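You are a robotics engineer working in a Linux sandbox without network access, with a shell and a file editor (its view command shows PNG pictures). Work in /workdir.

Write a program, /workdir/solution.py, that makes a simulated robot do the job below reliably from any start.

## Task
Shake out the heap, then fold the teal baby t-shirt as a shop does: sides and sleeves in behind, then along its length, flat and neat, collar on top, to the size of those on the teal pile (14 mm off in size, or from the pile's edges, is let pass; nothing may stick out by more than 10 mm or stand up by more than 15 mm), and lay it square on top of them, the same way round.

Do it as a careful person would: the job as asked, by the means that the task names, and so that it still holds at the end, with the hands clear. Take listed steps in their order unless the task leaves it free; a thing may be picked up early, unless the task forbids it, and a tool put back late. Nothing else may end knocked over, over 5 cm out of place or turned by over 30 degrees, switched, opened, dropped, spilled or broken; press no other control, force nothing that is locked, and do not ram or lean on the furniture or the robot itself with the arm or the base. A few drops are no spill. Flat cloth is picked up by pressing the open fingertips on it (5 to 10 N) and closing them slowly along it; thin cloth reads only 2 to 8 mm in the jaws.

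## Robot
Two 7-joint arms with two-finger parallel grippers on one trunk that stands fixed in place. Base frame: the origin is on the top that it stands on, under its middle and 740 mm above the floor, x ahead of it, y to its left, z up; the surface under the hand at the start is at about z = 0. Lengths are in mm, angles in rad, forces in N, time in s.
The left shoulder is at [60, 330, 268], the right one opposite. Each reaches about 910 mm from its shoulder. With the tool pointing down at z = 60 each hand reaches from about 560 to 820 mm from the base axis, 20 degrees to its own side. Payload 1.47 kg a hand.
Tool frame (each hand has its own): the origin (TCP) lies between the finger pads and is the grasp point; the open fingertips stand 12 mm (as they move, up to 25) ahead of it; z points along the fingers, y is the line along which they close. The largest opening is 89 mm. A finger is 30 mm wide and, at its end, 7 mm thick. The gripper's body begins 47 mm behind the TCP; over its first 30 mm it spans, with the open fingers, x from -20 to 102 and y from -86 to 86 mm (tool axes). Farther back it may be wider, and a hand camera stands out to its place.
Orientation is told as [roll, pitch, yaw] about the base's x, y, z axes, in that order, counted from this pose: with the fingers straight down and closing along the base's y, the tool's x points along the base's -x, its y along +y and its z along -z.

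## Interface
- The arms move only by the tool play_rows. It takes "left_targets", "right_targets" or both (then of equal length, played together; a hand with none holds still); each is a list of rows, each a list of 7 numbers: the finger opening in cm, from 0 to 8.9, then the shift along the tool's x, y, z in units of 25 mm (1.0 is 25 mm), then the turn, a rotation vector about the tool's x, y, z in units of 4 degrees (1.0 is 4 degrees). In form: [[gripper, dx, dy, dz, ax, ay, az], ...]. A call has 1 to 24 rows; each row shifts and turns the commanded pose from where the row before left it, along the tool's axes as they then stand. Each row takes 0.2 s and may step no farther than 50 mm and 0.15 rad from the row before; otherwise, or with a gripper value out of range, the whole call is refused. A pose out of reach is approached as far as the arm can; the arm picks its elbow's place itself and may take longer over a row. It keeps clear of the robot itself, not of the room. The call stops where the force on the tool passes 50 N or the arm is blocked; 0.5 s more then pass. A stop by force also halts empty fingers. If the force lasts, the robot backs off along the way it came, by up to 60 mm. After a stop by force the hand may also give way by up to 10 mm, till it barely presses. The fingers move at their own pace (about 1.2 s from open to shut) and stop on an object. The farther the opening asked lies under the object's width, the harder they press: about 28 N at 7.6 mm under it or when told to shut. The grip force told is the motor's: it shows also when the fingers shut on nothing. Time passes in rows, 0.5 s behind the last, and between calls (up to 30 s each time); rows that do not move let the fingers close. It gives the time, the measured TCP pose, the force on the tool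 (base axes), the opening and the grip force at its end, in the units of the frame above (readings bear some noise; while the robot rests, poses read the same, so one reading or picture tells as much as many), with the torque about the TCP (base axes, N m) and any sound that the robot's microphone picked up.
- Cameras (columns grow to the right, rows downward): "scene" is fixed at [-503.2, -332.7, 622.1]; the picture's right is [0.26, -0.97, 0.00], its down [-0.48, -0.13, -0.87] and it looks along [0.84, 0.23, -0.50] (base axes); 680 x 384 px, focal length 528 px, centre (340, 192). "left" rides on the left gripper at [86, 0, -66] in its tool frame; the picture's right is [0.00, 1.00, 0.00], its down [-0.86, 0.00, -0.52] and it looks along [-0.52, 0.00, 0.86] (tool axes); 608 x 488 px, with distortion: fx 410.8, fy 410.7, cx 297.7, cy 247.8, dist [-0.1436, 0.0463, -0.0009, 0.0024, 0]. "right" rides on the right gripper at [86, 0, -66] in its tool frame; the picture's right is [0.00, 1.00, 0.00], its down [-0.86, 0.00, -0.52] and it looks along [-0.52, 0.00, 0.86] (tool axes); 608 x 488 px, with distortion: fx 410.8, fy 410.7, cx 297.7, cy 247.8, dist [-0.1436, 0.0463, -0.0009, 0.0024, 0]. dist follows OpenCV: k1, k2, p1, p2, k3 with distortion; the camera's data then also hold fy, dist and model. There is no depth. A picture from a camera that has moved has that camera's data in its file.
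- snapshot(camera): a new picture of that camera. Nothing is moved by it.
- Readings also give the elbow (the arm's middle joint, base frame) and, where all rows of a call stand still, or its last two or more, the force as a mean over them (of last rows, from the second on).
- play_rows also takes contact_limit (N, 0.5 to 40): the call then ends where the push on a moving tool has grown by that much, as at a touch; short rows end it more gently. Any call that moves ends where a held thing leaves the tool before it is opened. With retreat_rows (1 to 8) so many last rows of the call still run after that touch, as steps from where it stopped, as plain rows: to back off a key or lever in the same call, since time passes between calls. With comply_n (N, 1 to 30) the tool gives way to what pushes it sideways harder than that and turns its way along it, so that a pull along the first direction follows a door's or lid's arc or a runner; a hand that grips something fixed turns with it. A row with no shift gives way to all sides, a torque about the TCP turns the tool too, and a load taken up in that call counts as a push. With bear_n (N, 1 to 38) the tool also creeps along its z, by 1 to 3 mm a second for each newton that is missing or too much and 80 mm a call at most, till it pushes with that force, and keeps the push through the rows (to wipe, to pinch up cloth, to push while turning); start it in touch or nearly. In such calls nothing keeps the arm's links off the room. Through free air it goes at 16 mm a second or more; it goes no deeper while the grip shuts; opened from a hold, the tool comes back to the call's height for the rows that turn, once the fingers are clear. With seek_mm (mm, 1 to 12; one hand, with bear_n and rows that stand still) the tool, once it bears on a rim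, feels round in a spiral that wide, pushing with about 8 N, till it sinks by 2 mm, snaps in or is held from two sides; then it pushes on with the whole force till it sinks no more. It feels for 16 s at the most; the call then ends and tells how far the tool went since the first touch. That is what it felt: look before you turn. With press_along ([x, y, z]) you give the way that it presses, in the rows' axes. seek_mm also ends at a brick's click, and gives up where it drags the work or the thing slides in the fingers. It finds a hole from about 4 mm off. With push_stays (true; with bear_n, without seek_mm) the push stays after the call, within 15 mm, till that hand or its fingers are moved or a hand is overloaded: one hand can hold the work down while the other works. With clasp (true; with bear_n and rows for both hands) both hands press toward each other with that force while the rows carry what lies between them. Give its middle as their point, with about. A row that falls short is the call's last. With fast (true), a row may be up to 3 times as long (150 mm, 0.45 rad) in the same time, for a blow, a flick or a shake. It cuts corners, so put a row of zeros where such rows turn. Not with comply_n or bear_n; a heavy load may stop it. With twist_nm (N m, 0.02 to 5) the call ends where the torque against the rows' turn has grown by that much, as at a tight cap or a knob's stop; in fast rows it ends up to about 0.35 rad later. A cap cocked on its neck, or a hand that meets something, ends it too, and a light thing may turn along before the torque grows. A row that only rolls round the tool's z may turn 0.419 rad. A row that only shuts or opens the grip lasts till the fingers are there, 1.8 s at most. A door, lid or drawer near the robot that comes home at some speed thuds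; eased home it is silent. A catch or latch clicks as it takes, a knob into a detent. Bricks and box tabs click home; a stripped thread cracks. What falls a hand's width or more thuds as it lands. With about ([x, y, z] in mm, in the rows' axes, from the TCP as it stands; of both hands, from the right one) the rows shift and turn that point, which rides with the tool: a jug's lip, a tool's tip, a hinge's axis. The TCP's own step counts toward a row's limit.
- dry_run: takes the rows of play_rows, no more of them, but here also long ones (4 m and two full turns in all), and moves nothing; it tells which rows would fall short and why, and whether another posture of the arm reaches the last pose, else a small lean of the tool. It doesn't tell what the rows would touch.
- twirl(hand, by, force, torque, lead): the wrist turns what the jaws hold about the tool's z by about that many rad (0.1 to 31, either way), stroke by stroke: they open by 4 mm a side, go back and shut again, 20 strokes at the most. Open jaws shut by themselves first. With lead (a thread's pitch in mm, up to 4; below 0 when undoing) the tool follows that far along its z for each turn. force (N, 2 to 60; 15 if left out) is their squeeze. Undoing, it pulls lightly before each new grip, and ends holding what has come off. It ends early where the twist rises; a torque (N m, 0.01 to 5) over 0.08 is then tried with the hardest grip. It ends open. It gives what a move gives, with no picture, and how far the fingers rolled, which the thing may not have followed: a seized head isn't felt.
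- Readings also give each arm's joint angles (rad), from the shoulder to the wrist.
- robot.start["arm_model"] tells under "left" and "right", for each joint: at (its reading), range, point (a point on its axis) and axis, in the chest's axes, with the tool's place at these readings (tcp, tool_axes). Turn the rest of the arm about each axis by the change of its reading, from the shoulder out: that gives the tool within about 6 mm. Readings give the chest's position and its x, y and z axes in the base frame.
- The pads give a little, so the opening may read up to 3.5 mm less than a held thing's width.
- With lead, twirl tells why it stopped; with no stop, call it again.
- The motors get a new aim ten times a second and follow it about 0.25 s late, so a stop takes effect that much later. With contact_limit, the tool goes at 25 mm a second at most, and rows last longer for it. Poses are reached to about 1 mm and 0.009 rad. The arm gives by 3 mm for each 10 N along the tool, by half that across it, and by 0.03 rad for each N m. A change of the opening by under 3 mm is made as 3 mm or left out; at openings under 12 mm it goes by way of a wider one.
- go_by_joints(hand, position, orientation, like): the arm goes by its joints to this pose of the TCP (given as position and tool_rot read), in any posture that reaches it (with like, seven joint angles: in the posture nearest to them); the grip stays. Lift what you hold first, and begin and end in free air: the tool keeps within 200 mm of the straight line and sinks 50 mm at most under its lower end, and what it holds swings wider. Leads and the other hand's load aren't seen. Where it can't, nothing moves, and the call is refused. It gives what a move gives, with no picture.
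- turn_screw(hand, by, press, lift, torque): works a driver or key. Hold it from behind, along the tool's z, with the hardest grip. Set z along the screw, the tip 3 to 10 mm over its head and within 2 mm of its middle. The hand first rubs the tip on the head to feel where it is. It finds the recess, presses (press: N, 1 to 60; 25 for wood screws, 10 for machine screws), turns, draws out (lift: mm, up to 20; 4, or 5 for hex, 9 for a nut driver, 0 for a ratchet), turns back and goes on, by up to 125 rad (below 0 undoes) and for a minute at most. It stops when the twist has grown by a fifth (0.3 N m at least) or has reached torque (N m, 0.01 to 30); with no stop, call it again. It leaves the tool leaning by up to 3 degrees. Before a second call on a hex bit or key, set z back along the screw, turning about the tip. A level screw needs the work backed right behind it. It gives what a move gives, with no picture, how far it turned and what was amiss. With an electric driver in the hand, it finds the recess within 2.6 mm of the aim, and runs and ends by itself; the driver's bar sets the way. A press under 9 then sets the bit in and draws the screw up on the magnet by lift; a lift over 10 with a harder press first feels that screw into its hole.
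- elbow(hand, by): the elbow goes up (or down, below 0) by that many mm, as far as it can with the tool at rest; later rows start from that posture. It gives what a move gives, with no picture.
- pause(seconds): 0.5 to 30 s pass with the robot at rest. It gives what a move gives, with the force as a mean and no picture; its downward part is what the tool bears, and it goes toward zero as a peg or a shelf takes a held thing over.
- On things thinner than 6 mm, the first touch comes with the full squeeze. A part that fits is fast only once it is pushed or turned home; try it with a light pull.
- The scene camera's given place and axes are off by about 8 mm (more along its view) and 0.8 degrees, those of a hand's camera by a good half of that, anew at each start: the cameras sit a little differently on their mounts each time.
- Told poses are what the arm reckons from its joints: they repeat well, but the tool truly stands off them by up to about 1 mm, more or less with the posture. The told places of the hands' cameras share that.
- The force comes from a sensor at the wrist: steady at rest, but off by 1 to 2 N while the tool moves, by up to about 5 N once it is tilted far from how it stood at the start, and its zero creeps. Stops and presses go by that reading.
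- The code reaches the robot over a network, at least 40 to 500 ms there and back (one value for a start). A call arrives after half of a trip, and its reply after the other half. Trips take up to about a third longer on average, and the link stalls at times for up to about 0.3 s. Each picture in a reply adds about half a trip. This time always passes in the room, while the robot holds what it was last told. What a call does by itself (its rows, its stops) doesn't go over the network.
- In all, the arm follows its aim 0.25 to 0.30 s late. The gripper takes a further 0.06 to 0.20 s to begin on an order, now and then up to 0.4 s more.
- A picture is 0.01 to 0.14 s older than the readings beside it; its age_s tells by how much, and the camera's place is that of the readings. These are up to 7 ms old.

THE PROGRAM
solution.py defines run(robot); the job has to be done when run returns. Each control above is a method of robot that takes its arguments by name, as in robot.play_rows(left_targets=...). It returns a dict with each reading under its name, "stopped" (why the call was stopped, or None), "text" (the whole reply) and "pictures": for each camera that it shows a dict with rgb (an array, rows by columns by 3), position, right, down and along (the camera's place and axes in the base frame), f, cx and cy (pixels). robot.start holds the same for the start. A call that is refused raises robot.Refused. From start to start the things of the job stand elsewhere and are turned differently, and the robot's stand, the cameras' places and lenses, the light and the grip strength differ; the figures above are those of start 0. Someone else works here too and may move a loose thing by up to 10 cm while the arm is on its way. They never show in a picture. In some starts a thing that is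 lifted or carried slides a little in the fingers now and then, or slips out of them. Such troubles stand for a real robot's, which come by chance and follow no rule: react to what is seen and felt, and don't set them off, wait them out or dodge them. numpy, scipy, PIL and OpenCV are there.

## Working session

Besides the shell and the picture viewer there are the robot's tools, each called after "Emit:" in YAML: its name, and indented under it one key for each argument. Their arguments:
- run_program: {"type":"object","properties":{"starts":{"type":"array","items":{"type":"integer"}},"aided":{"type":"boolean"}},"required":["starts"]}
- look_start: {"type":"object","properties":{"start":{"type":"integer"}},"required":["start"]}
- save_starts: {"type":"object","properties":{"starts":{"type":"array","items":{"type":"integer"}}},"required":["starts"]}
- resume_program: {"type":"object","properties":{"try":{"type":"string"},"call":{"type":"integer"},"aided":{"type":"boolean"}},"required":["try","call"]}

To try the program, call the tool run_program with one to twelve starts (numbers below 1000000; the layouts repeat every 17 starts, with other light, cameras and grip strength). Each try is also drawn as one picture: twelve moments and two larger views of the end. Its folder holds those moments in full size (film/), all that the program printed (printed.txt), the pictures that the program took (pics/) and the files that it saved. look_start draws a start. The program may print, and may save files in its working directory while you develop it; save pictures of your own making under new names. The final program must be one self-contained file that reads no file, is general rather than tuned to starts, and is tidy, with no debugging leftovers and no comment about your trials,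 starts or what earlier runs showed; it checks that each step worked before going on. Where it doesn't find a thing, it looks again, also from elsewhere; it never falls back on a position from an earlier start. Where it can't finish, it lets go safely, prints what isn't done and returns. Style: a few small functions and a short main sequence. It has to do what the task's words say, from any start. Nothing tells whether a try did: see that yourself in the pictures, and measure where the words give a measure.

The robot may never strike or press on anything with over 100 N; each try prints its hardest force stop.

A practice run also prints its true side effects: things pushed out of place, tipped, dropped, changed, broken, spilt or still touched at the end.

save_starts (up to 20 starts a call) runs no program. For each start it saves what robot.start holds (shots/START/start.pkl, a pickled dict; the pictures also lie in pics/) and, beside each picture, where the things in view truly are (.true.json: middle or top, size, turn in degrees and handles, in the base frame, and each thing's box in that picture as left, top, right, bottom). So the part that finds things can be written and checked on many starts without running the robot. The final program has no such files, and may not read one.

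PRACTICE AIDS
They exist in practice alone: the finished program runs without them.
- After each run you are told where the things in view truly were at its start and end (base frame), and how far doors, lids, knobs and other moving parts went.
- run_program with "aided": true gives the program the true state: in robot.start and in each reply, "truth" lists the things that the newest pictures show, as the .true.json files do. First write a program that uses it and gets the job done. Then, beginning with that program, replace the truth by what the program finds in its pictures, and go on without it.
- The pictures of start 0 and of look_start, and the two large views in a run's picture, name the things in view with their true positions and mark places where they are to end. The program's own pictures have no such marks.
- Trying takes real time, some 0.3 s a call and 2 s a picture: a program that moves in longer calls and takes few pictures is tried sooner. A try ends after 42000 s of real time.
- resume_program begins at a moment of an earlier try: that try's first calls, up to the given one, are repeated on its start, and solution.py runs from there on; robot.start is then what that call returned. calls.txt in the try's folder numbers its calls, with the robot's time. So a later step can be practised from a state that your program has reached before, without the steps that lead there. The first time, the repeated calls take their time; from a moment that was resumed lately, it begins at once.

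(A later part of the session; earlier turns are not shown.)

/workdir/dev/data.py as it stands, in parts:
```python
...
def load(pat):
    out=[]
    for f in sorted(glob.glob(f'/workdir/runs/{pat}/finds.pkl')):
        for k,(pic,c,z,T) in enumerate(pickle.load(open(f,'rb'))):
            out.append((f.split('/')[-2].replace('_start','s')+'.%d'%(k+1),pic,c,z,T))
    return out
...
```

```bash
cd /workdir/dev; cat p6_stack.py m5.py dbg.py build.sh smoke.sh
```

```text
# ---------------------------------------------------------------- stacking

def measure_pile(cell):
    """The axes, the size and the height of the pile's top shirt."""
    cell.pile_at = cell.find(cell.pile_at, 30, 380).centre
    relief = cell.relief(cell.pile_at, 10)
    top = np.percentile(relief.within(Frame(cell.pile_at, [1, 0]), [120, 120])[:, 2], 90)
    cloth = cell.find(cell.pile_at, top - 20, 330)
    return *box(cloth, print_direction(cloth)), top


def slide(cell, start, goal, height, force=8):
    """Press on the folded shirt with open fingers, and shift and turn it from one frame to another."""
    turn = wrap(heading(goal.along) - heading(start.along))
    plan = cell.assign(*[[np.linspace(pose(start.origin, height, yaw, OPEN), pose(goal.origin, height, yaw + turn, OPEN), 7)]
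                         for yaw in heading(start.along) + np.array([90, 135, 45, 0])])
    if not plan:
        raise Setback("there is no room to turn the shirt")
    for hand, track in plan.items():
        cell.press(hand, track[0], track[0, 3], height, force=force)
        cell.move({hand: cell.at[hand] + track[1:] - track[0]}, step=25)
        cell.move({hand: cell.shifted(hand, dz=90)})


def drag_plan(cell, packet, width, pile, top):
    """Take the packet by the side that faces the pile, draw it round the arm's base and up onto the pile."""
    side = np.sign(pile.side @ (pile.origin - packet.origin))
    base = min(BASE.values(), key=lambda at: norm(pile.origin - at))
    held, yaw = width / 2 - 34, heading(packet.along)
    turn = wrap(heading(pile.along) - yaw)
    ramp = [(-116, 92), (-71, 95), (-41, 95), (-10, 72), (16, 40)]
    climb = [pose(pile.place([0, side * (held + s)]), top + z, yaw + turn, 0) for s, z in ramp]
    start, track = packet.place([0, side * (held + 20)]), [grip_pose(packet.place([0, side * (held + 22)]), yaw, 44) + [0, 0, 1, 0, 0, 0]]
    asides = np.outer(np.arange(-72, 73, 4), across(unit(climb[0][:2] - start)))
    for share in np.linspace(0, 0.875, 8):
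        options = start + share * (climb[0][:2] - start) + asides * (share > 0)
        room = np.minimum(sample(cell.room, options - cell.map_origin), 105) + 3 * np.minimum(norm(options - base) - 174, 0)
        track.append(pose(options[np.argmax(room - 0.2 * norm(asides))], np.interp(share, (0, 0.3, 0.6), (60, 95, top + 85)),
                          yaw + turn * np.clip(2 * share - 0.8, 0, 1), 0))
    return cell.assign([track + climb]), side


def drag_onto(cell, packet, width, pile, top):
    plan, side = drag_plan(cell, packet, width, pile, top)
    if not plan:
        raise Setback("the pile is out of reach")
    cell.pinch(plan, -side * 20 * packet.side)
    cell.carry(plan, step=22)
    way = side * pile.side
    cell.move({hand: [cell.shifted(hand, *(10 * way), opening=25), cell.shifted(hand, *(22 * way), opening=45),
                      cell.shifted(hand, *(30 * way), 90, 45)] for hand in plan})


def stack(cell, packet, pile, top):
    stage = Frame(cell.spot - [10, 40], [1, 0])
    slide(cell, packet, stage, 42)
    cell.shirt_at = stage.origin
    cloth, packet, size = find_packet(cell)
    log("staged", packet.origin.round(), round(heading(packet.along)), size.round())
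    face = patch(TopView(cloth.view.picture, packet.origin, 22), packet, 65)
    drag_onto(cell, packet, size[1], pile, top)
    goal = Frame(pile.origin + 5 * unit(pile.origin - packet.origin), pile.along)
    for _ in range(3):
        cloth = cell.find(pile.origin, top + 10, 330)
        now, score = recognise(face, TopView(cloth.view.picture, pile.origin, top + 22), pile)
        turn = wrap(heading(goal.along) - heading(now.along))
        log("ON PILE", goal.local(now.origin).round(), round(turn), round(score, 2))
        if abs(turn) < 2.5 and norm(now.origin - goal.origin) < 5:
            break
        shift = goal.origin - now.origin
        slide(cell, now, Frame(goal.origin + V["play"] * unit(shift) * (norm(shift) > 4), direction(heading(goal.along) + 3 * np.sign(turn) * (abs(turn) > 2))), top + 42, V["force"])
    for k in range(3):
        relief = cell.relief(goal.origin, top)
        points = relief.within(goal, size - 16)
        peak = points[points[:, 2] >= np.percentile(points[:, 2], 99.5)]
        at = peak[norm(peak[:, :2] - np.median(peak[:, :2], axis=0)).argmin()]
        log("RELIEF", np.percentile(points[:, 2] - top, [10, 50, 90, 99.5]).round(), goal.local(at[:2]).round())
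        draw_relief(relief, top)
        if k < 2:
            cell.press("right", at, wrist_yaw("right", at, heading(pile.along) + 90, 180), top + 45, 20, 10)
            cell.move({"right": cell.shifted("right", dz=90)})
V = dict(short=8, hem_short=0, sleeve_z=10, bend=14, drawn=58, lays=9, shake=True, over=31, play=6, force=5, brush=22, sleeve=195, peel=0.9, sides=(-1, 1),
         flicks=[(55, 0, 30), (-55, 0, 30), (55, 0, 30), (-55, 0, 30), (0, 0, 70), (0, 0, -50), (0, 0, 70), (0, 0, -50)])
def run(robot):
    k = int(np.argmin(norm(np.array(STARTS) - robot.start["right_position"])))
    V["shake"] = k % 2 == 0
    log(k, V)
    cell = Cell(robot)
    try:
        survey(cell)
        log("survey", cell.shirt_at, cell.pile_at, cell.spot)
        pickle.dump(dict(mount=cell.mount, table=cell.table, room=cell.room.astype(np.float16), spot=cell.spot, pile_at=cell.pile_at), open("cell.pkl", "wb"))
        pile, pile_size, top = measure_pile(cell)
        log("pile", pile.origin.round(), round(heading(pile.along)), pile_size.round(), top)
        cloth, frame = spread_face_down(cell)
        log("FLAT")
        cloth, frame, size = fold_sides(cell, cloth, frame, pile_size[1])
        cloth, packet, size = fold_length(cell, frame, size, pile_size[0])
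        log("packet", size.round())
        stack(cell, packet, pile, top)
        oblique(cell, pile.origin, top)
    except Setback as e:
        print("SETBACK", e)
    print("t", cell.reading["time_s"], "real", round(time.time() - T0))

# ---- debugging wrappers (development only)
import time, pickle
LOG = open("log.txt", "w")
T0 = time.time()
def log(*a):
    print(*a, file=LOG, flush=True)
_move = Arms.move
LAST = [0, 0]
def _logged(self, paths, step=45.0, **o):
    try:
        _move(self, paths, step, **o)
    except Setback as e:
        log("  SETBACK", e, "|", self.reading["text"][:900].replace("\n", " "), self.reading["left_joint angles"], self.reading["right_joint angles"])
        raise
    finally:
        r = self.reading
        if r["time_s"] - LAST[0] > 8 and LAST[1] < 2:
            LAST[1] += 1
            log("  SLOW", r["text"].replace("\n", " ")[420:1300])
        LAST[0] = r["time_s"]
        log("  mv t=%.1f real=%.0f" % (r["time_s"], time.time() - T0), *["%s cmd%s got%s yaw%.0f w%.1f F%s" % (h[0], np.round(np.atleast_2d(paths[h])[-1]).astype(int).tolist(), np.round(r[h + "_position"]).astype(int).tolist(), np.degrees(r[h + "_tool_rot"][2]), r[h + "_gripper_width"], np.round(r[h + "_ft_force"]).astype(int).tolist()) for h in paths], r["stopped"] or "")
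Arms.move = _logged
COUNT = [0]
TRUTH = {}
_picture = Cell.picture
def _pic(self, hand):
    r = self.robot.snapshot(camera=hand)
    t = r.get("truth")
    for x in (t["things"] if isinstance(t, dict) else t or []):
        if x["name"].startswith("teal"):
            TRUTH.update(x)
            log("   truth", np.array(x["own_corners"]).astype(int).tolist(), [int(v) for v in x["neck"]], x["lies_open"], "top", x["top_z"], "corners", np.array(x["corners"]).astype(int).tolist())
    piles = [(np.array(x["centre"]).astype(int).tolist(), int(x["yaw"] + 90)) for x in (t["things"] if isinstance(t, dict) else t or []) if x["name"].startswith("folded")]
    if piles and piles != TRUTH.get("piles"):
        TRUTH["piles"] = piles
        log("   piles", sorted(piles, key=lambda p: -p[0][2]))
    return remounted(r["pictures"][hand], self.mount[hand])
Cell.picture = _pic
def draw(cloth, tag="", marks=(), lines=(), half=260):
    v = cloth.view
    im = v.rgb[..., ::-1].copy()
    for l in lines:
        cv2.polylines(im, [np.round(np.array(l) - v.origin).astype(np.int32)], True, (255, 0, 255), 1)
    for m in marks:
        cv2.circle(im, tuple(int(c) for c in np.round(m - v.origin)), 4, (0, 0, 255), 1)
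    c = np.round(cloth.centre - v.origin).astype(int)
    im = cv2.getRectSubPix(im, (2 * half, 2 * half), (float(c[0]), float(c[1])))
    COUNT[0] += 1
    cv2.imwrite("o%02d_%s.png" % (COUNT[0], tag), im.transpose(1, 0, 2)[::-1, ::-1])
def side_shot(cell, hand, tag):
    COUNT[0] += 1
    cv2.imwrite("o%02d_%s.png" % (COUNT[0], tag), cell.picture(hand)["rgb"][::-1, ::-1, ::-1])
SAVED = []
_find = Cell.find
def _found(self, near, z=2.0, height=520):
    c = _find(self, near, z, height)
    SAVED.append((c.view.picture, c.centre, z, dict(TRUTH)))
    pickle.dump(SAVED, open("finds.pkl", "wb"))
    e = c.hem()
    f, mis = spread_frame(c)
    log("find", COUNT[0] + 1, c.centre.round(), c.area, "whole" if c.whole else "CUT", "up" if c.face_up else "", "hem", None if e is None else e.round().tolist(), round(c.hem_score, 2), "misfit", round(mis, 1))
    draw(c, "t%.0f" % self.reading["time_s"], [c.outline[i] for i, _, _ in c.corners()], ([] if e is None else [e]) + ([f.place(PATTERN)] if mis < 30 else []))
    return c
Cell.find = _found
_assign = Cell.assign
def _asg(self, *c):
    p = _assign(self, *c)
    log("  assign least %.0f" % self.least, p and {h: t[0, :4].round().tolist() for h, t in p.items()})
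    return p
Cell.assign = _asg
STARTS = [[374.7, -462.1, 355.7], [433.7, -445.7, 295.3], [462.0, 34.8, 275.1], [413.5, -484.4, 287.4], [360.6, -529.4, 347.4], [367.0, -525.1, 308.3], [325.5, -423.1, 366.8], [390.4, -531.2, 339.7], [371.1, -453.5, 341.2], [383.0, -513.5, 352.3], [363.3, -536.4, 328.1], [394.2, -505.4, 332.9], [353.3, -486.7, 363.5], [356.9, -532.2, 320.0], [419.4, -484.4, 324.4], [379.1, -401.7, 312.0], [415.4, -470.9, 286.8]]
def oblique(cell, at, z):
    """side view from the right hand"""
    yaw = 90 if at[1] > -200 else 270
    p = np.array([min(max(at[0], 275), 280), at[1] + (-150 if yaw == 90 else 170)])
    cell.travel({"right": pose(p, z + 95 + 30 * (yaw == 270), wrist_yaw("right", p, yaw), OPEN, -15)})
    side_shot(cell, "right", "side")

def draw_relief(r, floor):
    col = cv2.applyColorMap(np.clip((r.height - floor) * 6, 0, 255).astype(np.uint8), cv2.COLORMAP_JET); col[~r.sure] = 0
    COUNT[0] += 1
    cv2.imwrite("o%02d_h.png" % COUNT[0], cv2.resize(col, (520, 520)).transpose(1, 0, 2)[::-1, ::-1])
    SAVED.extend((p, r.origin + 130, floor, dict(TRUTH)) for p in r.pictures)
    pickle.dump(SAVED, open("finds.pkl", "wb"))
#!/bin/bash
# build.sh main.py  -> debug build
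cd /workdir/dev; cat p[1-8]_*.py dbg.py "$@" > ../solution.py; python3 -c "import ast;ast.parse(open('/workdir/solution.py').read())"
python3 /workdir/dev/names.py
cd /workdir; python3 dev/mock.py 10 022_start10:0~8,8,8,9,9,10,11,12,13,13,14,15,16,18 025_start10:1,9,8,7 024_start10:12,13,12,13,12,13; grep -v "  mv" tmp/mock/log.txt | cut -c1-200 | tail -${1:-12}
```

```bash
cd /workdir; cat dev/x4.py; ls; ls tries | tail -30; cat tries/027*/log.txt | cut -c1-260 | tail -30; cat dev/mock.py
```

```text
import re
def run(robot):
    k = int(np.argmin(norm(np.array(STARTS) - robot.start["right_position"])))
    cell = resumed(robot, "026_start%d" % k)
    seq = []
    for line in open("/workdir/runs/026_start%d/log.txt" % k):
        if line.startswith("  mv"):
            g = {dict(l="left", r="right")[h]: np.array(eval(v), float) for h, v in re.findall(r"([lr]) cmd(\[[^\]]*\])", line)}
            for p in g.values(): p[2] = max(p[2], 150)
            if not seq or any(h not in seq[-1] or norm(g[h][:5] - seq[-1][h][:5]) > 3 for h in g): seq.append(g)
    seq = seq[12:]
    J = lambda h: np.array(cell.reading[h + "_joint angles"])
    def reset(h):
        at = cell.at[h]; easy = easy_yaw(h, at)
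        like = [-SIDE[h] * np.radians(easy - 180), 0, 0, 2, 0, 1.4, SIDE[h] * np.radians(at[3] - easy)]
        t = cell.reading["time_s"]; j = J(h)
        try:
            cell.reading = robot.go_by_joints(hand=h, position=list(cell.reading[h + "_position"]), orientation=list(cell.reading[h + "_tool_rot"]), like=[float(v) for v in like])
            log("RESET", h, j.round(2), "->", J(h).round(2), "dt %.1f" % (cell.reading["time_s"] - t), np.round(cell.reading[h + "_position"] - at[:3], 1), cell.reading["text"][-200:].replace("\n", " "))
            cell.sync(h)
        except robot.Refused as e:
            log("REFUSED", h, e)
    for variant in (1, 2):
        log("VARIANT", variant)
        cell.travel({}); [reset(h) for h in HANDS]
        for g in seq:
            try:
                cell.travel(g)
            except Setback as e:
                log("SB", e)
            log("J", *[np.round(J(h)[[0, 1, 2, 4, 6]], 1) for h in HANDS])
            for h in HANDS:
                if abs(J(h)[2]) > 0.4:
                    if variant == 1:
                        t = cell.reading["time_s"]; j = J(h)
                        cell.reading = robot.elbow(hand=h, by=200)
                        log("ELBOW", h, j.round(2), "->", J(h).round(2), "dt %.1f" % (cell.reading["time_s"] - t), np.round(cell.reading[h + "_position"] - cell.at[h][:3], 1), cell.reading["text"][-200:].replace("\n", " "))
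                    elif "left" in g and g["left"][4] > 15:
                        reset(h)
dev
pics
runs
shots
solution.py
start0
tmp
"""Kinematic stand-in that replays saved pictures: python3 mock.py <survey run> <picture files...>"""
import sys,os,glob,pickle,json,runpy,cv2,numpy as np
from scipy.spatial.transform import Rotation as Ro
os.makedirs('/workdir/tmp/mock',exist_ok=True); os.chdir('/workdir/tmp/mock')
def loadpic(f):
    j=json.load(open(f[:-4]+'.json')); p={k:(np.array(v) if isinstance(v,list) else v) for k,v in j.items()}
    p['rgb']=cv2.imread(f)[...,::-1]; return p
def pics(run): return [f for f in sorted(glob.glob(f'/workdir/runs/{run}/pics/*.png')) if not os.path.basename(f).startswith('000')]
D=np.diag([-1.,1,-1])
class Robot:
    class Refused(Exception): pass
    def __init__(s,start,files):
        s.start=pickle.load(open(f'/workdir/shots/{start}/start.pkl','rb')); s.r={k:v for k,v in s.start.items() if k!='pictures'}; s.files=files; s.r['stopped']=None; s.r['text']=''
    def snapshot(s,camera):
        f=s.files.pop(0) if len(s.files)>1 else s.files[0]
        return dict(pictures={camera:loadpic(f)})
    def elbow(s,hand,by): return dict(s.r)
    def pause(s,seconds): return dict(s.r)
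    def play_rows(s,fast=False,contact_limit=None,bear_n=None,**t):
        s.r['stopped']=None
        for k,rows in t.items():
            h=k[:-8]; p=np.array(s.r[h+'_position'],float); R=Ro.from_euler('xyz',s.r[h+'_tool_rot']).as_matrix()@D
            assert 1<=len(rows)<=24
            for w,*v in rows:
                v=np.array(v); m=3 if fast else 1
                assert 0<=w<=8.9 and np.linalg.norm(v[:3])*25<=50*m and np.radians(4*np.linalg.norm(v[3:]))<=0.15*m,(w,v)
                p=p+R@v[:3]*25; R=R@Ro.from_rotvec(v[3:]*4,degrees=True).as_matrix()
            s.r[h+'_position']=p.tolist(); s.r[h+'_tool_rot']=Ro.from_matrix(R@D).as_euler('xyz').tolist(); s.r[h+'_gripper_width']=max(4,w*10)
        if contact_limit: s.r['stopped']='touch, as was asked'
        s.r['time_s']+=0.2*len(rows)+0.7
        return dict(s.r)
if __name__=='__main__':
    files=[]
    for a in sys.argv[2:]:
        run,idx=a.split(':'); P=pics(run)
        for i in idx.split(','):
            files+=P[int(i.split('~')[0]):int(i.split('~')[1])] if '~' in i else [P[int(i)]]
    G=runpy.run_path('/workdir/solution.py'); G.get('V',{})['sleeve']=185; G['run'](Robot(int(sys.argv[1]),files))ls: cannot access 'tries': No such file or directory
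cat: 'tries/027*/log.txt': No such file or directory
```

```bash
cd /workdir; ls runs | tr '\n' ' '; grep -h "RESET\|REFUSED" runs/027*/log.txt | cut -c1-330 | head -12; ls runs/028_start14; sed -n 1,200p runs/028_start14/calls.txt | cut -c1-150 | head -130
```

```text
002_start1 003_start0 004_start0 005_start0 006_start0 006_start1 006_start3 007_start0 007_start1 007_start3 007_start4 008_start0 008_start1 008_start3 008_start4 009_start3 010_start3 011_start3 012_start3 013_start3 014_start3 015_start3 016_start3 017_start0 017_start16 017_start2 017_start4 017_start6 017_start7 018_start0 018_start1 018_start3 018_start4 018_start6 018_start7 019_start0 019_start1 019_start3 019_start4 019_start6 019_start7 021_start0 021_start1 021_start10 021_start11 021_start12 021_start3 021_start4 021_start5 021_start6 021_start7 021_start8 021_start9 022_start0 022_start1 022_start10 022_start11 022_start12 022_start3 022_start4 022_start5 022_start6 022_start7 022_start8 022_start9 023_start10 024_start10 025_start10 026_start0 026_start1 026_start12 026_start14 026_start16 026_start3 026_start4 026_start5 026_start6 026_start7 026_start8 026_start9 027_start14 027_start7 027_start9 028_start0 028_start1 028_start12 028_start14 028_start16 028_start3 028_start4 028_start5 028_start6 028_start7 028_start8 028_start9 RESET left [-0.27 -0.84 -0.18  2.38 -0.13  1.6  -0.39] -> [-0.55 -0.82 -0.02  2.38 -0.01  1.58 -0.56] dt 1.8 [0.6 0.  0.1] t angles: [-0.384, -0.834, -0.113, 2.386, -0.086, 1.583, -0.459] right_elbow: [-110.9, -267.1, 502.8] chest position: [0.4, -0.1, 268.0] chest axes: [[1.0, 0.0, 0.0], [0.0, 1.0, 0.0], [0.0, 0.0, 1.0]]
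RESET right [-0.38 -0.83 -0.11  2.39 -0.09  1.58 -0.46] -> [-0.55 -0.83 -0.02  2.39 -0.01  1.58 -0.55] dt 1.0 [ 0.3  0.2 -0.4] nt angles: [-0.546, -0.826, -0.016, 2.386, -0.014, 1.578, -0.553] right_elbow: [-94.0, -237.0, 505.0] chest position: [0.4, -0.1, 268.0] chest axes: [[1.0, 0.0, 0.0], [0.0, 1.0, 0.0], [0.0, 0.0, 1.0]]
RESET left [-0.02 -0.89 -0.32  2.37 -0.25  1.63 -0.24] -> [-0.55 -0.82 -0.02  2.38 -0.01  1.58 -0.56] dt 2.1 [ 1.  -0.2  0.5] nt angles: [0.325, -1.002, -0.482, 2.353, -0.403, 1.724, -0.014] right_elbow: [-141.9, -424.0, 465.0] chest position: [0.4, -0.1, 268.0] chest axes: [[1.0, 0.0, 0.0], [0.0, 1.0, 0.0], [0.0, 0.0, 1.0]]
RESET right [ 0.32 -1.   -0.48  2.35 -0.4   1.72 -0.01] -> [-0.55 -0.82 -0.01  2.38 -0.01  1.58 -0.56] dt 2.0 [ 1.   1.  -0.3] int angles: [-0.548, -0.817, -0.01, 2.381, -0.012, 1.585, -0.559] right_elbow: [-92.0, -237.9, 506.7] chest position: [0.4, -0.1, 268.0] chest axes: [[1.0, 0.0, 0.0], [0.0, 1.0, 0.0], [0.0, 0.0, 1.0]]
RESET left [-0.24 -1.07  0.78  1.92  0.56  1.7   0.53] -> [ 1.45 -0.44 -0.03  1.94 -0.36  1.59  1.42] dt 2.6 [-0.  -0.6 -1.1] int angles: [-0.545, -0.827, -0.024, 2.386, -0.014, 1.58, -0.562] right_elbow: [-95.1, -238.0, 505.0] chest position: [0.4, -0.1, 268.0] chest axes: [[1.0, 0.0, 0.0], [0.0, 1.0, 0.0], [0.0, 0.0, 1.0]]
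RESET left [-0.28 -0.84 -0.18  2.38 -0.13  1.59 -0.4 ] -> [-0.55 -0.82 -0.02  2.38 -0.01  1.58 -0.56] dt 1.9 [0.7 0.  0.6] nt angles: [-0.291, -0.84, -0.169, 2.381, -0.129, 1.593, -0.41] right_elbow: [-117.9, -286.0, 501.9] chest position: [-0.1, -0.1, 267.8] chest axes: [[1.0, 0.0, 0.0], [0.0, 1.0, 0.0], [0.0, 0.0, 1.0]]
RESET right [-0.29 -0.84 -0.17  2.38 -0.13  1.59 -0.41] -> [-0.55 -0.82 -0.01  2.38 -0.01  1.58 -0.56] dt 1.1 [ 0.8 -0.5 -0.4] oint angles: [-0.55, -0.82, -0.014, 2.382, -0.012, 1.58, -0.562] right_elbow: [-92.9, -236.9, 506.1] chest position: [-0.1, -0.1, 267.8] chest axes: [[1.0, 0.0, 0.0], [0.0, 1.0, 0.0], [0.0, 0.0, 1.0]]
RESET left [ 0.87 -1.31 -0.6   2.3  -0.64  1.99  0.39] -> [-0.58 -0.83  0.    2.38  0.01  1.58 -0.58] dt 2.4 [-0.4 -0.8  1.2] nt angles: [0.705, -1.201, -0.583, 2.325, -0.574, 1.895, 0.267] right_elbow: [-117.0, -519.0, 415.0] chest position: [-0.1, -0.1, 267.8] chest axes: [[1.0, 0.0, 0.0], [0.0, 1.0, 0.0], [0.0, 0.0, 1.0]]
RESET right [ 0.7  -1.2  -0.58  2.33 -0.57  1.9   0.27] -> [-0.55 -0.82 -0.01  2.39 -0.01  1.58 -0.56] dt 2.2 [ 1.9  1.7 -1.3] nt angles: [-0.548, -0.822, -0.01, 2.386, -0.009, 1.578, -0.555] right_elbow: [-93.0, -237.1, 506.1] chest position: [-0.1, -0.1, 267.8] chest axes: [[1.0, 0.0, 0.0], [0.0, 1.0, 0.0], [0.0, 0.0, 1.0]]
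RESET left [-0.24 -1.09  0.77  1.93  0.56  1.71  0.51] -> [ 1.46 -0.45 -0.03  1.95 -0.36  1.59  1.42] dt 2.7 [-0.5  1.1  0. ] int angles: [-0.726, -0.829, 0.082, 2.381, 0.065, 1.588, -0.667] right_elbow: [-72.2, -206.9, 505.2] chest position: [-0.1, -0.1, 267.8] chest axes: [[1.0, 0.0, 0.0], [0.0, 1.0, 0.0], [0.0, 0.0, 1.0]]
RESET left [-0.24 -0.84 -0.2   2.38 -0.15  1.6  -0.37] -> [-0.55 -0.82 -0.02  2.38 -0.01  1.58 -0.56] dt 2.1 [0.9 0.  1.2] t angles: [-0.335, -0.833, -0.147, 2.379, -0.106, 1.593, -0.44] right_elbow: [-114.1, -276.9, 504.1] chest position: [-0.0, -0.2, 268.0] chest axes: [[1.0, 0.0, 0.0], [0.0, 1.0, 0.0], [0.0, 0.0, 1.0]]
RESET right [-0.34 -0.83 -0.15  2.38 -0.11  1.59 -0.44] -> [-0.58 -0.82  0.    2.38  0.    1.58 -0.58] dt 1.1 [ 0.  -0.6 -0.5] joint angles: [-0.579, -0.819, 0.0, 2.381, 0.002, 1.583, -0.583] right_elbow: [-89.0, -233.0, 507.0] chest position: [-0.0, -0.2, 268.0] chest axes: [[1.0, 0.0, 0.0], [0.0, 1.0, 0.0], [0.0, 0.0, 1.0]]
calls.txt
cell.pkl
film
film.png
finds.pkl
log.txt
o01_t35.png
o02_t57.png
o03_t67.png
o04_t93.png
o05_t130.png
o06_t172.png
o07_t201.png
o08_t222.png
o09_t238.png
o10_t250.png
o11_t277.png
o12_t301.png
o13_h.png
o14_h.png
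o15_h.png
o16_side.png
pics
printed.txt
solution.py
1 2.7 s play_rows
2 4.0 s elbow
3 5.3 s elbow
4 5.3 s snapshot
5 5.4 s snapshot
6 7.6 s play_rows
7 9.4 s elbow
8 11.3 s elbow
9 11.6 s snapshot
10 11.7 s snapshot
11 14.4 s play_rows
12 15.9 s elbow
13 17.6 s elbow
14 17.7 s snapshot
15 17.8 s snapshot
16 20.5 s play_rows
17 22.3 s elbow
18 23.9 s elbow
19 24.0 s snapshot
20 24.1 s snapshot
21 32.4 s play_rows
22 33.6 s elbow
23 35.2 s elbow
24 35.3 s snapshot
25 36.6 s play_rows
26 37.9 s elbow
27 39.2 s elbow
28 40.0 s play_rows
29 40.9 s elbow
30 42.0 s play_rows
31 43.0 s elbow
32 43.1 s snapshot
33 44.3 s play_rows
34 45.5 s elbow
35 46.5 s play_rows
36 47.4 s elbow
37 48.5 s play_rows
38 49.5 s elbow
39 49.7 s snapshot
40 52.4 s play_rows
41 53.5 s elbow
42 54.2 s play_rows
43 55.2 s elbow
44 56.2 s play_rows
45 57.2 s elbow
46 57.3 s snapshot
47 58.6 s play_rows
48 59.7 s elbow
49 61.7 s play_rows
50 62.7 s elbow
51 65.1 s elbow
52 66.4 s play_rows
53 67.4 s elbow
54 67.5 s snapshot
55 71.1 s play_rows
56 73.0 s elbow
57 77.9 s play_rows
58 81.7 s play_rows
59 84.7 s play_rows
60 88.5 s play_rows
61 90.6 s play_rows
62 93.3 s play_rows
63 93.3 s snapshot
64 96.7 s play_rows
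65 98.3 s elbow
66 112.3 s play_rows
67 115.9 s play_rows
68 118.7 s play_rows
69 121.9 s play_rows
70 124.2 s play_rows
71 125.4 s play_rows
72 127.0 s elbow
73 128.7 s play_rows
74 129.5 s play_rows
75 129.5 s snapshot
76 132.9 s play_rows
77 134.1 s elbow
78 135.7 s elbow
79 150.0 s play_rows
80 153.4 s play_rows
81 157.0 s play_rows
82 160.7 s play_rows
83 163.1 s play_rows
84 164.2 s play_rows
85 165.6 s elbow
86 168.2 s play_rows
87 169.4 s elbow
88 170.9 s play_rows
89 172.0 s elbow
90 172.0 s snapshot
91 175.2 s play_rows
92 176.5 s elbow
93 181.1 s play_rows
94 184.7 s play_rows
95 186.9 s play_rows
96 189.2 s play_rows
97 190.5 s elbow
98 193.2 s play_rows
99 194.7 s elbow
100 196.6 s elbow
101 199.3 s play_rows
102 200.9 s play_rows
103 200.9 s snapshot
104 202.5 s play_rows
105 205.4 s play_rows
106 206.9 s elbow
107 208.5 s play_rows
108 209.6 s elbow
109 213.2 s play_rows
110 215.3 s play_rows
111 217.5 s play_rows
112 220.7 s play_rows
113 221.9 s elbow
114 221.9 s snapshot
115 224.3 s play_rows
116 226.0 s elbow
117 229.6 s play_rows
118 232.8 s play_rows
119 235.2 s play_rows
120 237.1 s play_rows
121 238.5 s elbow
122 238.6 s snapshot
123 240.7 s play_rows
124 242.3 s play_rows
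125 245.2 s play_rows
126 247.0 s play_rows
127 248.0 s play_rows
128 249.9 s play_rows
129 250.0 s snapshot
130 252.5 s play_rows
```

```bash
cd /workdir; cat dev/tile.py; cat dev/sheet.py; python3 dev/tile.py 4 0.8 runs/028_start{0,5,14,16,4,6,7,9}/o06_*.png; ls runs/028_start{0,5,14,16,4,6,7,9}/o06_*
```

```text
#!/usr/bin/env python3
import sys, cv2, numpy as np, os
def tile(files, out, cols=3, scale=1.0):
    ims=[]
    for f in files:
        im=cv2.imread(f) if isinstance(f,str) else f
        im=cv2.resize(im,None,fx=scale,fy=scale,interpolation=cv2.INTER_AREA)
        if isinstance(f,str): cv2.putText(im,os.path.basename(f)[:-4],(3,14),0,0.45,(0,0,255),1)
        ims.append(im)
    H=max(i.shape[0] for i in ims); W=max(i.shape[1] for i in ims)
    cols=min(cols,len(ims))
    rows=-(-len(ims)//cols)
    o=np.zeros((rows*H,cols*W,3),np.uint8)
    for k,i in enumerate(ims):
        o[k//cols*H:k//cols*H+i.shape[0],k%cols*W:k%cols*W+i.shape[1]]=i
    cv2.imwrite(out,o)
if __name__=="__main__":
    tile(sys.argv[3:],'/workdir/tmp/t.png',int(sys.argv[1]),float(sys.argv[2]))
import sys,glob,os,cv2,numpy as np
sys.path.insert(0,'/workdir/dev'); from tile import tile
run,first,last,scale=sys.argv[1],int(sys.argv[2]),int(sys.argv[3]),float(sys.argv[4])
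starts=sys.argv[5:] or sorted((d.split('start')[1] for d in glob.glob(f'/workdir/runs/{run}_start*')),key=int)
ims=[]
for s in starts:
    fs=sorted(glob.glob(f'/workdir/runs/{run}_start{s}/o*.png'))
    fs=fs[first:] if first<0 else fs[first-1:last]
    n=-first if first<0 else last-first+1
    for k in range(n):
        im=cv2.imread(fs[k]) if k<len(fs) else np.zeros((520,520,3),np.uint8)
        if im.shape[:2]!=(520,520): im=cv2.resize(im,(520,417))
        else: im=im[50:467]
        im=cv2.resize(im,None,fx=scale,fy=scale,interpolation=cv2.INTER_AREA)
        if k<len(fs): cv2.putText(im,f's{s} '+os.path.basename(fs[k])[:-4],(3,12),0,0.42,(0,0,255),1)
        ims.append(im)
tile(ims,'/workdir/tmp/t.png',int(os.environ.get('COLS',n)),1)
runs/028_start0/o06_t184.png
runs/028_start14/o06_t172.png
runs/028_start16/o06_t196.png
runs/028_start4/o06_t168.png
runs/028_start5/o06_t190.png
runs/028_start6/o06_t186.png
runs/028_start7/o06_t169.png
runs/028_start9/o06_t172.png
```

View /workdir/tmp/t.png

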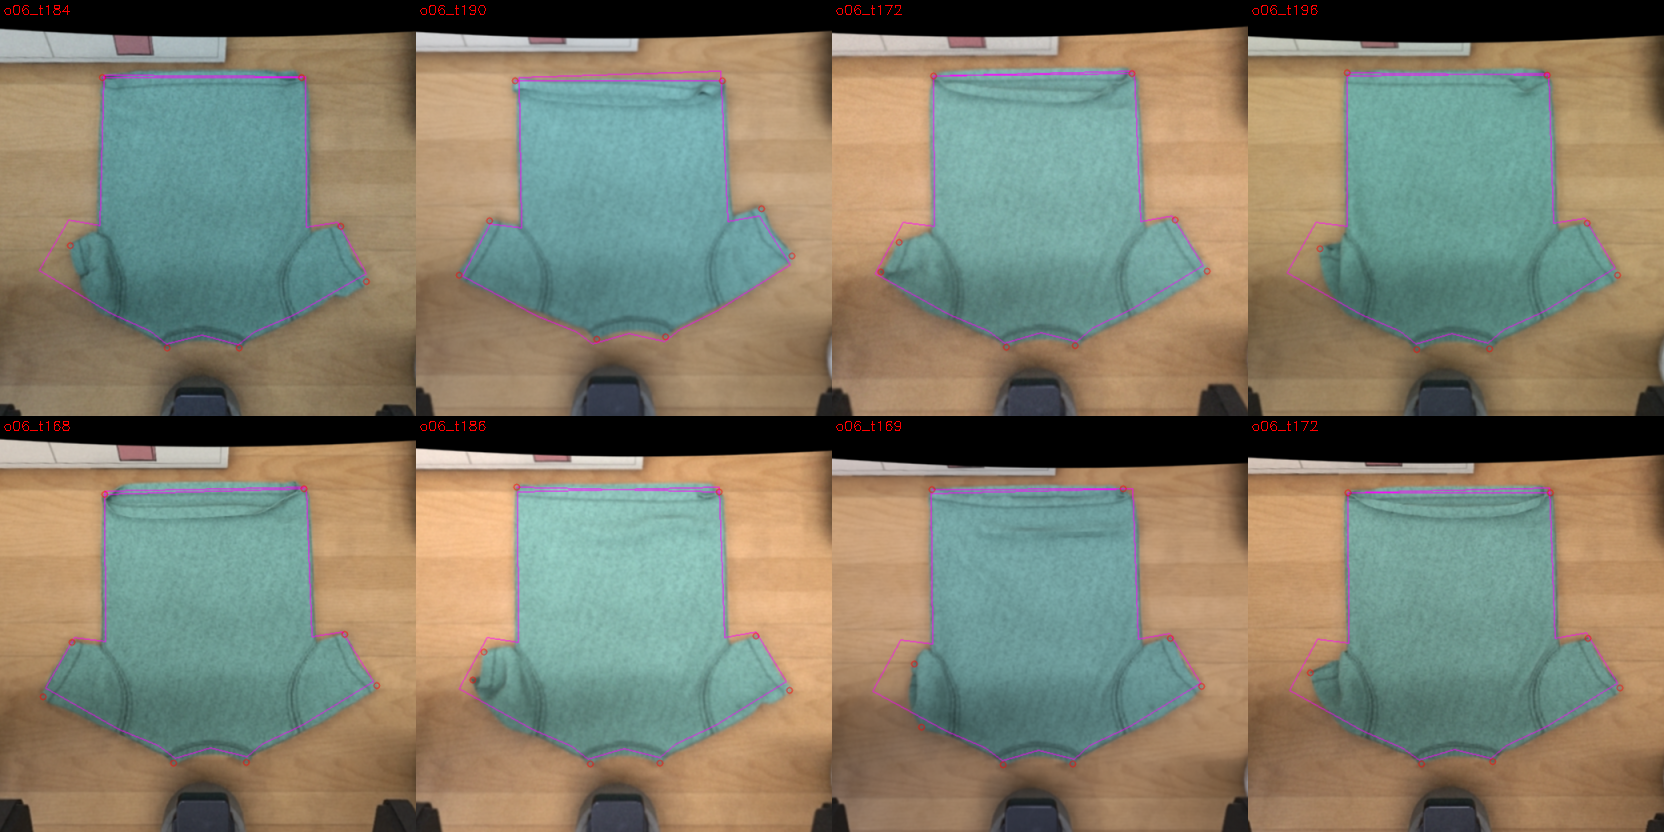

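```bash
cd /workdir; for s in 0 5 14 16 4 6 7 9; do echo "s$s"; grep -B1 "^find [3456] " runs/028_start$s/log.txt | grep truth | cut -c1-140; done; python3 - <<'E'
import json,glob
f=sorted(glob.glob('/workdir/shots/0/pics/*.true.json')+glob.glob('/workdir/shots/0/*.true.json'))
j=json.load(open(f[0]))
t=j['things'] if isinstance(j,dict) else j
if isinstance(j,dict): print({k:v for k,v in j.items() if k!='things'})
for x in t:
    if x['name'].startswith(('teal','folded')): print(x)
E
```

```text
s0
   truth [[86, -141, 2], [119, -129, 2], [216, -157, 5], [98, -33, 6]] [217, -61, 8] 0.23 top 108.0 corners [[53, -35, 13], [52, -167, 14], 
   truth [[264, 166, 20], [217, 46, 26], [260, -198, 6], [197, 176, 11]] [306, 2, 2] 0.39 top 37.0 corners [[183, 177, 12], [249, -197, 3], 
   truth [[136, 107, 2], [159, -148, 12], [394, -188, 6], [391, 185, 2]] [386, -16, 2] 0.72 top 47.0 corners [[136, 107, 2], [158, -147, 2],
   truth [[417, 123, 17], [423, -115, 7], [163, -203, 6], [194, 141, 1]] [94, -3, 2] 0.96 top 35.0 corners [[83, 43, 2], [163, -203, 6], [43
s5
   truth [[86, -141, 2], [119, -129, 2], [216, -157, 5], [98, -33, 6]] [217, -61, 8] 0.23 top 108.0 corners [[53, -35, 13], [52, -167, 14], 
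   truth [[262, 157, 4], [234, 52, 21], [261, -202, 9], [238, 181, 11]] [316, -10, 2] 0.41 top 37.0 corners [[171, 146, 8], [251, -203, 6], 
   truth [[134, 104, 5], [161, -149, 11], [400, -198, 3], [392, 188, 2]] [312, -7, 2] 0.73 top 31.0 corners [[134, 104, 5], [160, -151, 2], 
   truth [[390, 123, 10], [382, -121, 17], [179, -220, 4], [156, 185, 5]] [92, -22, 2] 0.94 top 23.0 corners [[163, 192, 5], [179, -220, 4],
s14
   truth [[86, -142, 2], [119, -129, 2], [216, -157, 5], [98, -33, 6]] [217, -61, 8] 0.23 top 108.0 corners [[53, -35, 13], [51, -167, 14], 
   truth [[259, 169, 20], [211, 45, 18], [260, -198, 11], [211, 180, 8]] [317, 3, 2] 0.41 top 38.0 corners [[155, 132, 12], [253, -203, 11],
   truth [[128, 131, 2], [135, -127, 7], [399, -195, 11], [391, 190, 1]] [309, -4, 2] 0.77 top 32.0 corners [[128, 131, 2], [135, -127, 7], 
   truth [[410, 125, 13], [415, -115, 12], [163, -212, 2], [168, 183, 1]] [85, -10, 2] 1.0 top 22.0 corners [[165, 187, 7], [163, -212, 2], 
s16
   truth [[86, -142, 2], [119, -129, 2], [216, -157, 5], [98, -33, 6]] [217, -61, 8] 0.23 top 108.0 corners [[53, -35, 13], [51, -167, 14], 
   truth [[264, 168, 20], [217, 44, 21], [261, -197, 7], [211, 178, 6]] [304, -4, 2] 0.38 top 40.0 corners [[163, 143, 8], [251, -198, 4], [
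   truth [[136, 107, 2], [156, -153, 11], [398, -194, 7], [392, 185, 1]] [316, -14, 1] 0.73 top 41.0 corners [[136, 107, 2], [156, -153, 11]
   truth [[417, 122, 13], [415, -123, 13], [159, -210, 6], [194, 151, 1]] [84, -10, 2] 0.96 top 29.0 corners [[122, 122, 13], [159, -210, 6]
s4
   truth [[86, -141, 2], [119, -129, 2], [216, -157, 5], [98, -33, 6]] [217, -61, 8] 0.23 top 108.0 corners [[53, -35, 13], [52, -167, 14], 
   truth [[254, 173, 21], [215, 50, 28], [256, -200, 8], [211, 179, 10]] [317, 1, 2] 0.41 top 38.0 corners [[152, 130, 8], [250, -205, 8], [
   truth [[131, 103, 2], [156, -156, 11], [399, -201, 8], [392, 187, 6]] [317, -7, 2] 0.75 top 33.0 corners [[131, 103, 2], [156, -156, 11],
   truth [[398, 119, 18], [415, -115, 12], [162, -209, 5], [151, 195, 4]] [84, -9, 2] 1.0 top 20.0 corners [[151, 195, 4], [162, -209, 5], [
s6
   truth [[86, -142, 2], [119, -129, 2], [216, -157, 5], [98, -33, 6]] [217, -61, 8] 0.23 top 108.0 corners [[53, -35, 13], [51, -167, 14], 
   truth [[272, 172, 18], [239, 49, 23], [263, -197, 10], [228, 179, 10]] [313, -11, 2] 0.39 top 40.0 corners [[163, 136, 8], [254, -203, 8]
   truth [[131, 135, 2], [134, -129, 8], [399, -192, 8], [392, 191, 1]] [307, -5, 2] 0.75 top 24.0 corners [[131, 135, 2], [134, -129, 8], [
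   truth [[416, 125, 14], [413, -117, 9], [161, -208, 6], [172, 173, 1]] [84, -8, 2] 1.0 top 25.0 corners [[153, 165, 13], [168, -216, 4], [
s7
   truth [[86, -141, 2], [119, -129, 2], [216, -157, 5], [98, -33, 6]] [217, -61, 8] 0.23 top 108.0 corners [[53, -35, 13], [52, -167, 14], 
   truth [[261, 163, 21], [200, 45, 16], [258, -198, 11], [207, 177, 6]] [311, -2, 2] 0.41 top 37.0 corners [[160, 147, 3], [250, -202, 9], 
   truth [[136, 112, 2], [156, -148, 11], [401, -192, 10], [382, 188, 1]] [311, -10, 2] 0.72 top 33.0 corners [[136, 112, 2], [156, -148, 11
   truth [[420, 122, 15], [419, -113, 11], [170, -207, 2], [183, 146, 1]] [90, -8, 2] 0.95 top 34.0 corners [[130, 129, 27], [177, -214, 2],
s9
   truth [[86, -142, 2], [119, -129, 2], [216, -157, 5], [98, -33, 6]] [217, -61, 8] 0.23 top 108.0 corners [[53, -35, 13], [51, -167, 14], 
   truth [[259, 173, 17], [215, 49, 24], [266, -198, 8], [199, 179, 11]] [309, 8, 2] 0.39 top 38.0 corners [[177, 168, 7], [256, -199, 4], [
   truth [[132, 132, 2], [137, -128, 6], [400, -191, 6], [390, 191, 1]] [323, -7, 2] 0.76 top 35.0 corners [[132, 132, 2], [137, -128, 6], [
   truth [[413, 126, 14], [415, -116, 12], [166, -207, 8], [187, 168, 1]] [88, -9, 2] 0.96 top 28.0 corners [[130, 133, 11], [166, -207, 8],
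{'time_s': 0.0}
{'name': 'teal baby t-shirt', 'centre': [133.0, -106.0, 32.0], 'corners': [[53.0, -35.0, 13.0], [52.0, -167.0, 14.0], [209.0, -166.0, 6.0], [217.0, -61.0, 8.0]], 'top_z': 108.0, 'own_corners': [[86.0, -141.0, 2.0], [119.0, -129.0, 2.0], [216.0, -157.0, 5.0], [98.0, -33.0, 6.0]], 'lies_open': 0.23, 'neck': [217.0, -61.0, 8.0]}
{'name': 'folded baby t-shirt', 'centre': [245.0, -573.0, 30.0], 'size': [163.0, 178.0, 20.0], 'yaw': -99.0, 'tilt': 0, 'foot_top_z': [20.0, 40.0]}
{'name': 'folded baby t-shirt', 'centre': [253.0, -578.0, 10.0], 'size': [163.0, 178.0, 20.0], 'yaw': -101.0, 'tilt': 0, 'foot_top_z': [-2.0, 22.0]}
```

```bash
cd /workdir; python3 dev/tile.py 4 0.8 runs/028_start{0,5,14,16,4,6,7,9}/o05_*.png
```

```text
(no output)
```

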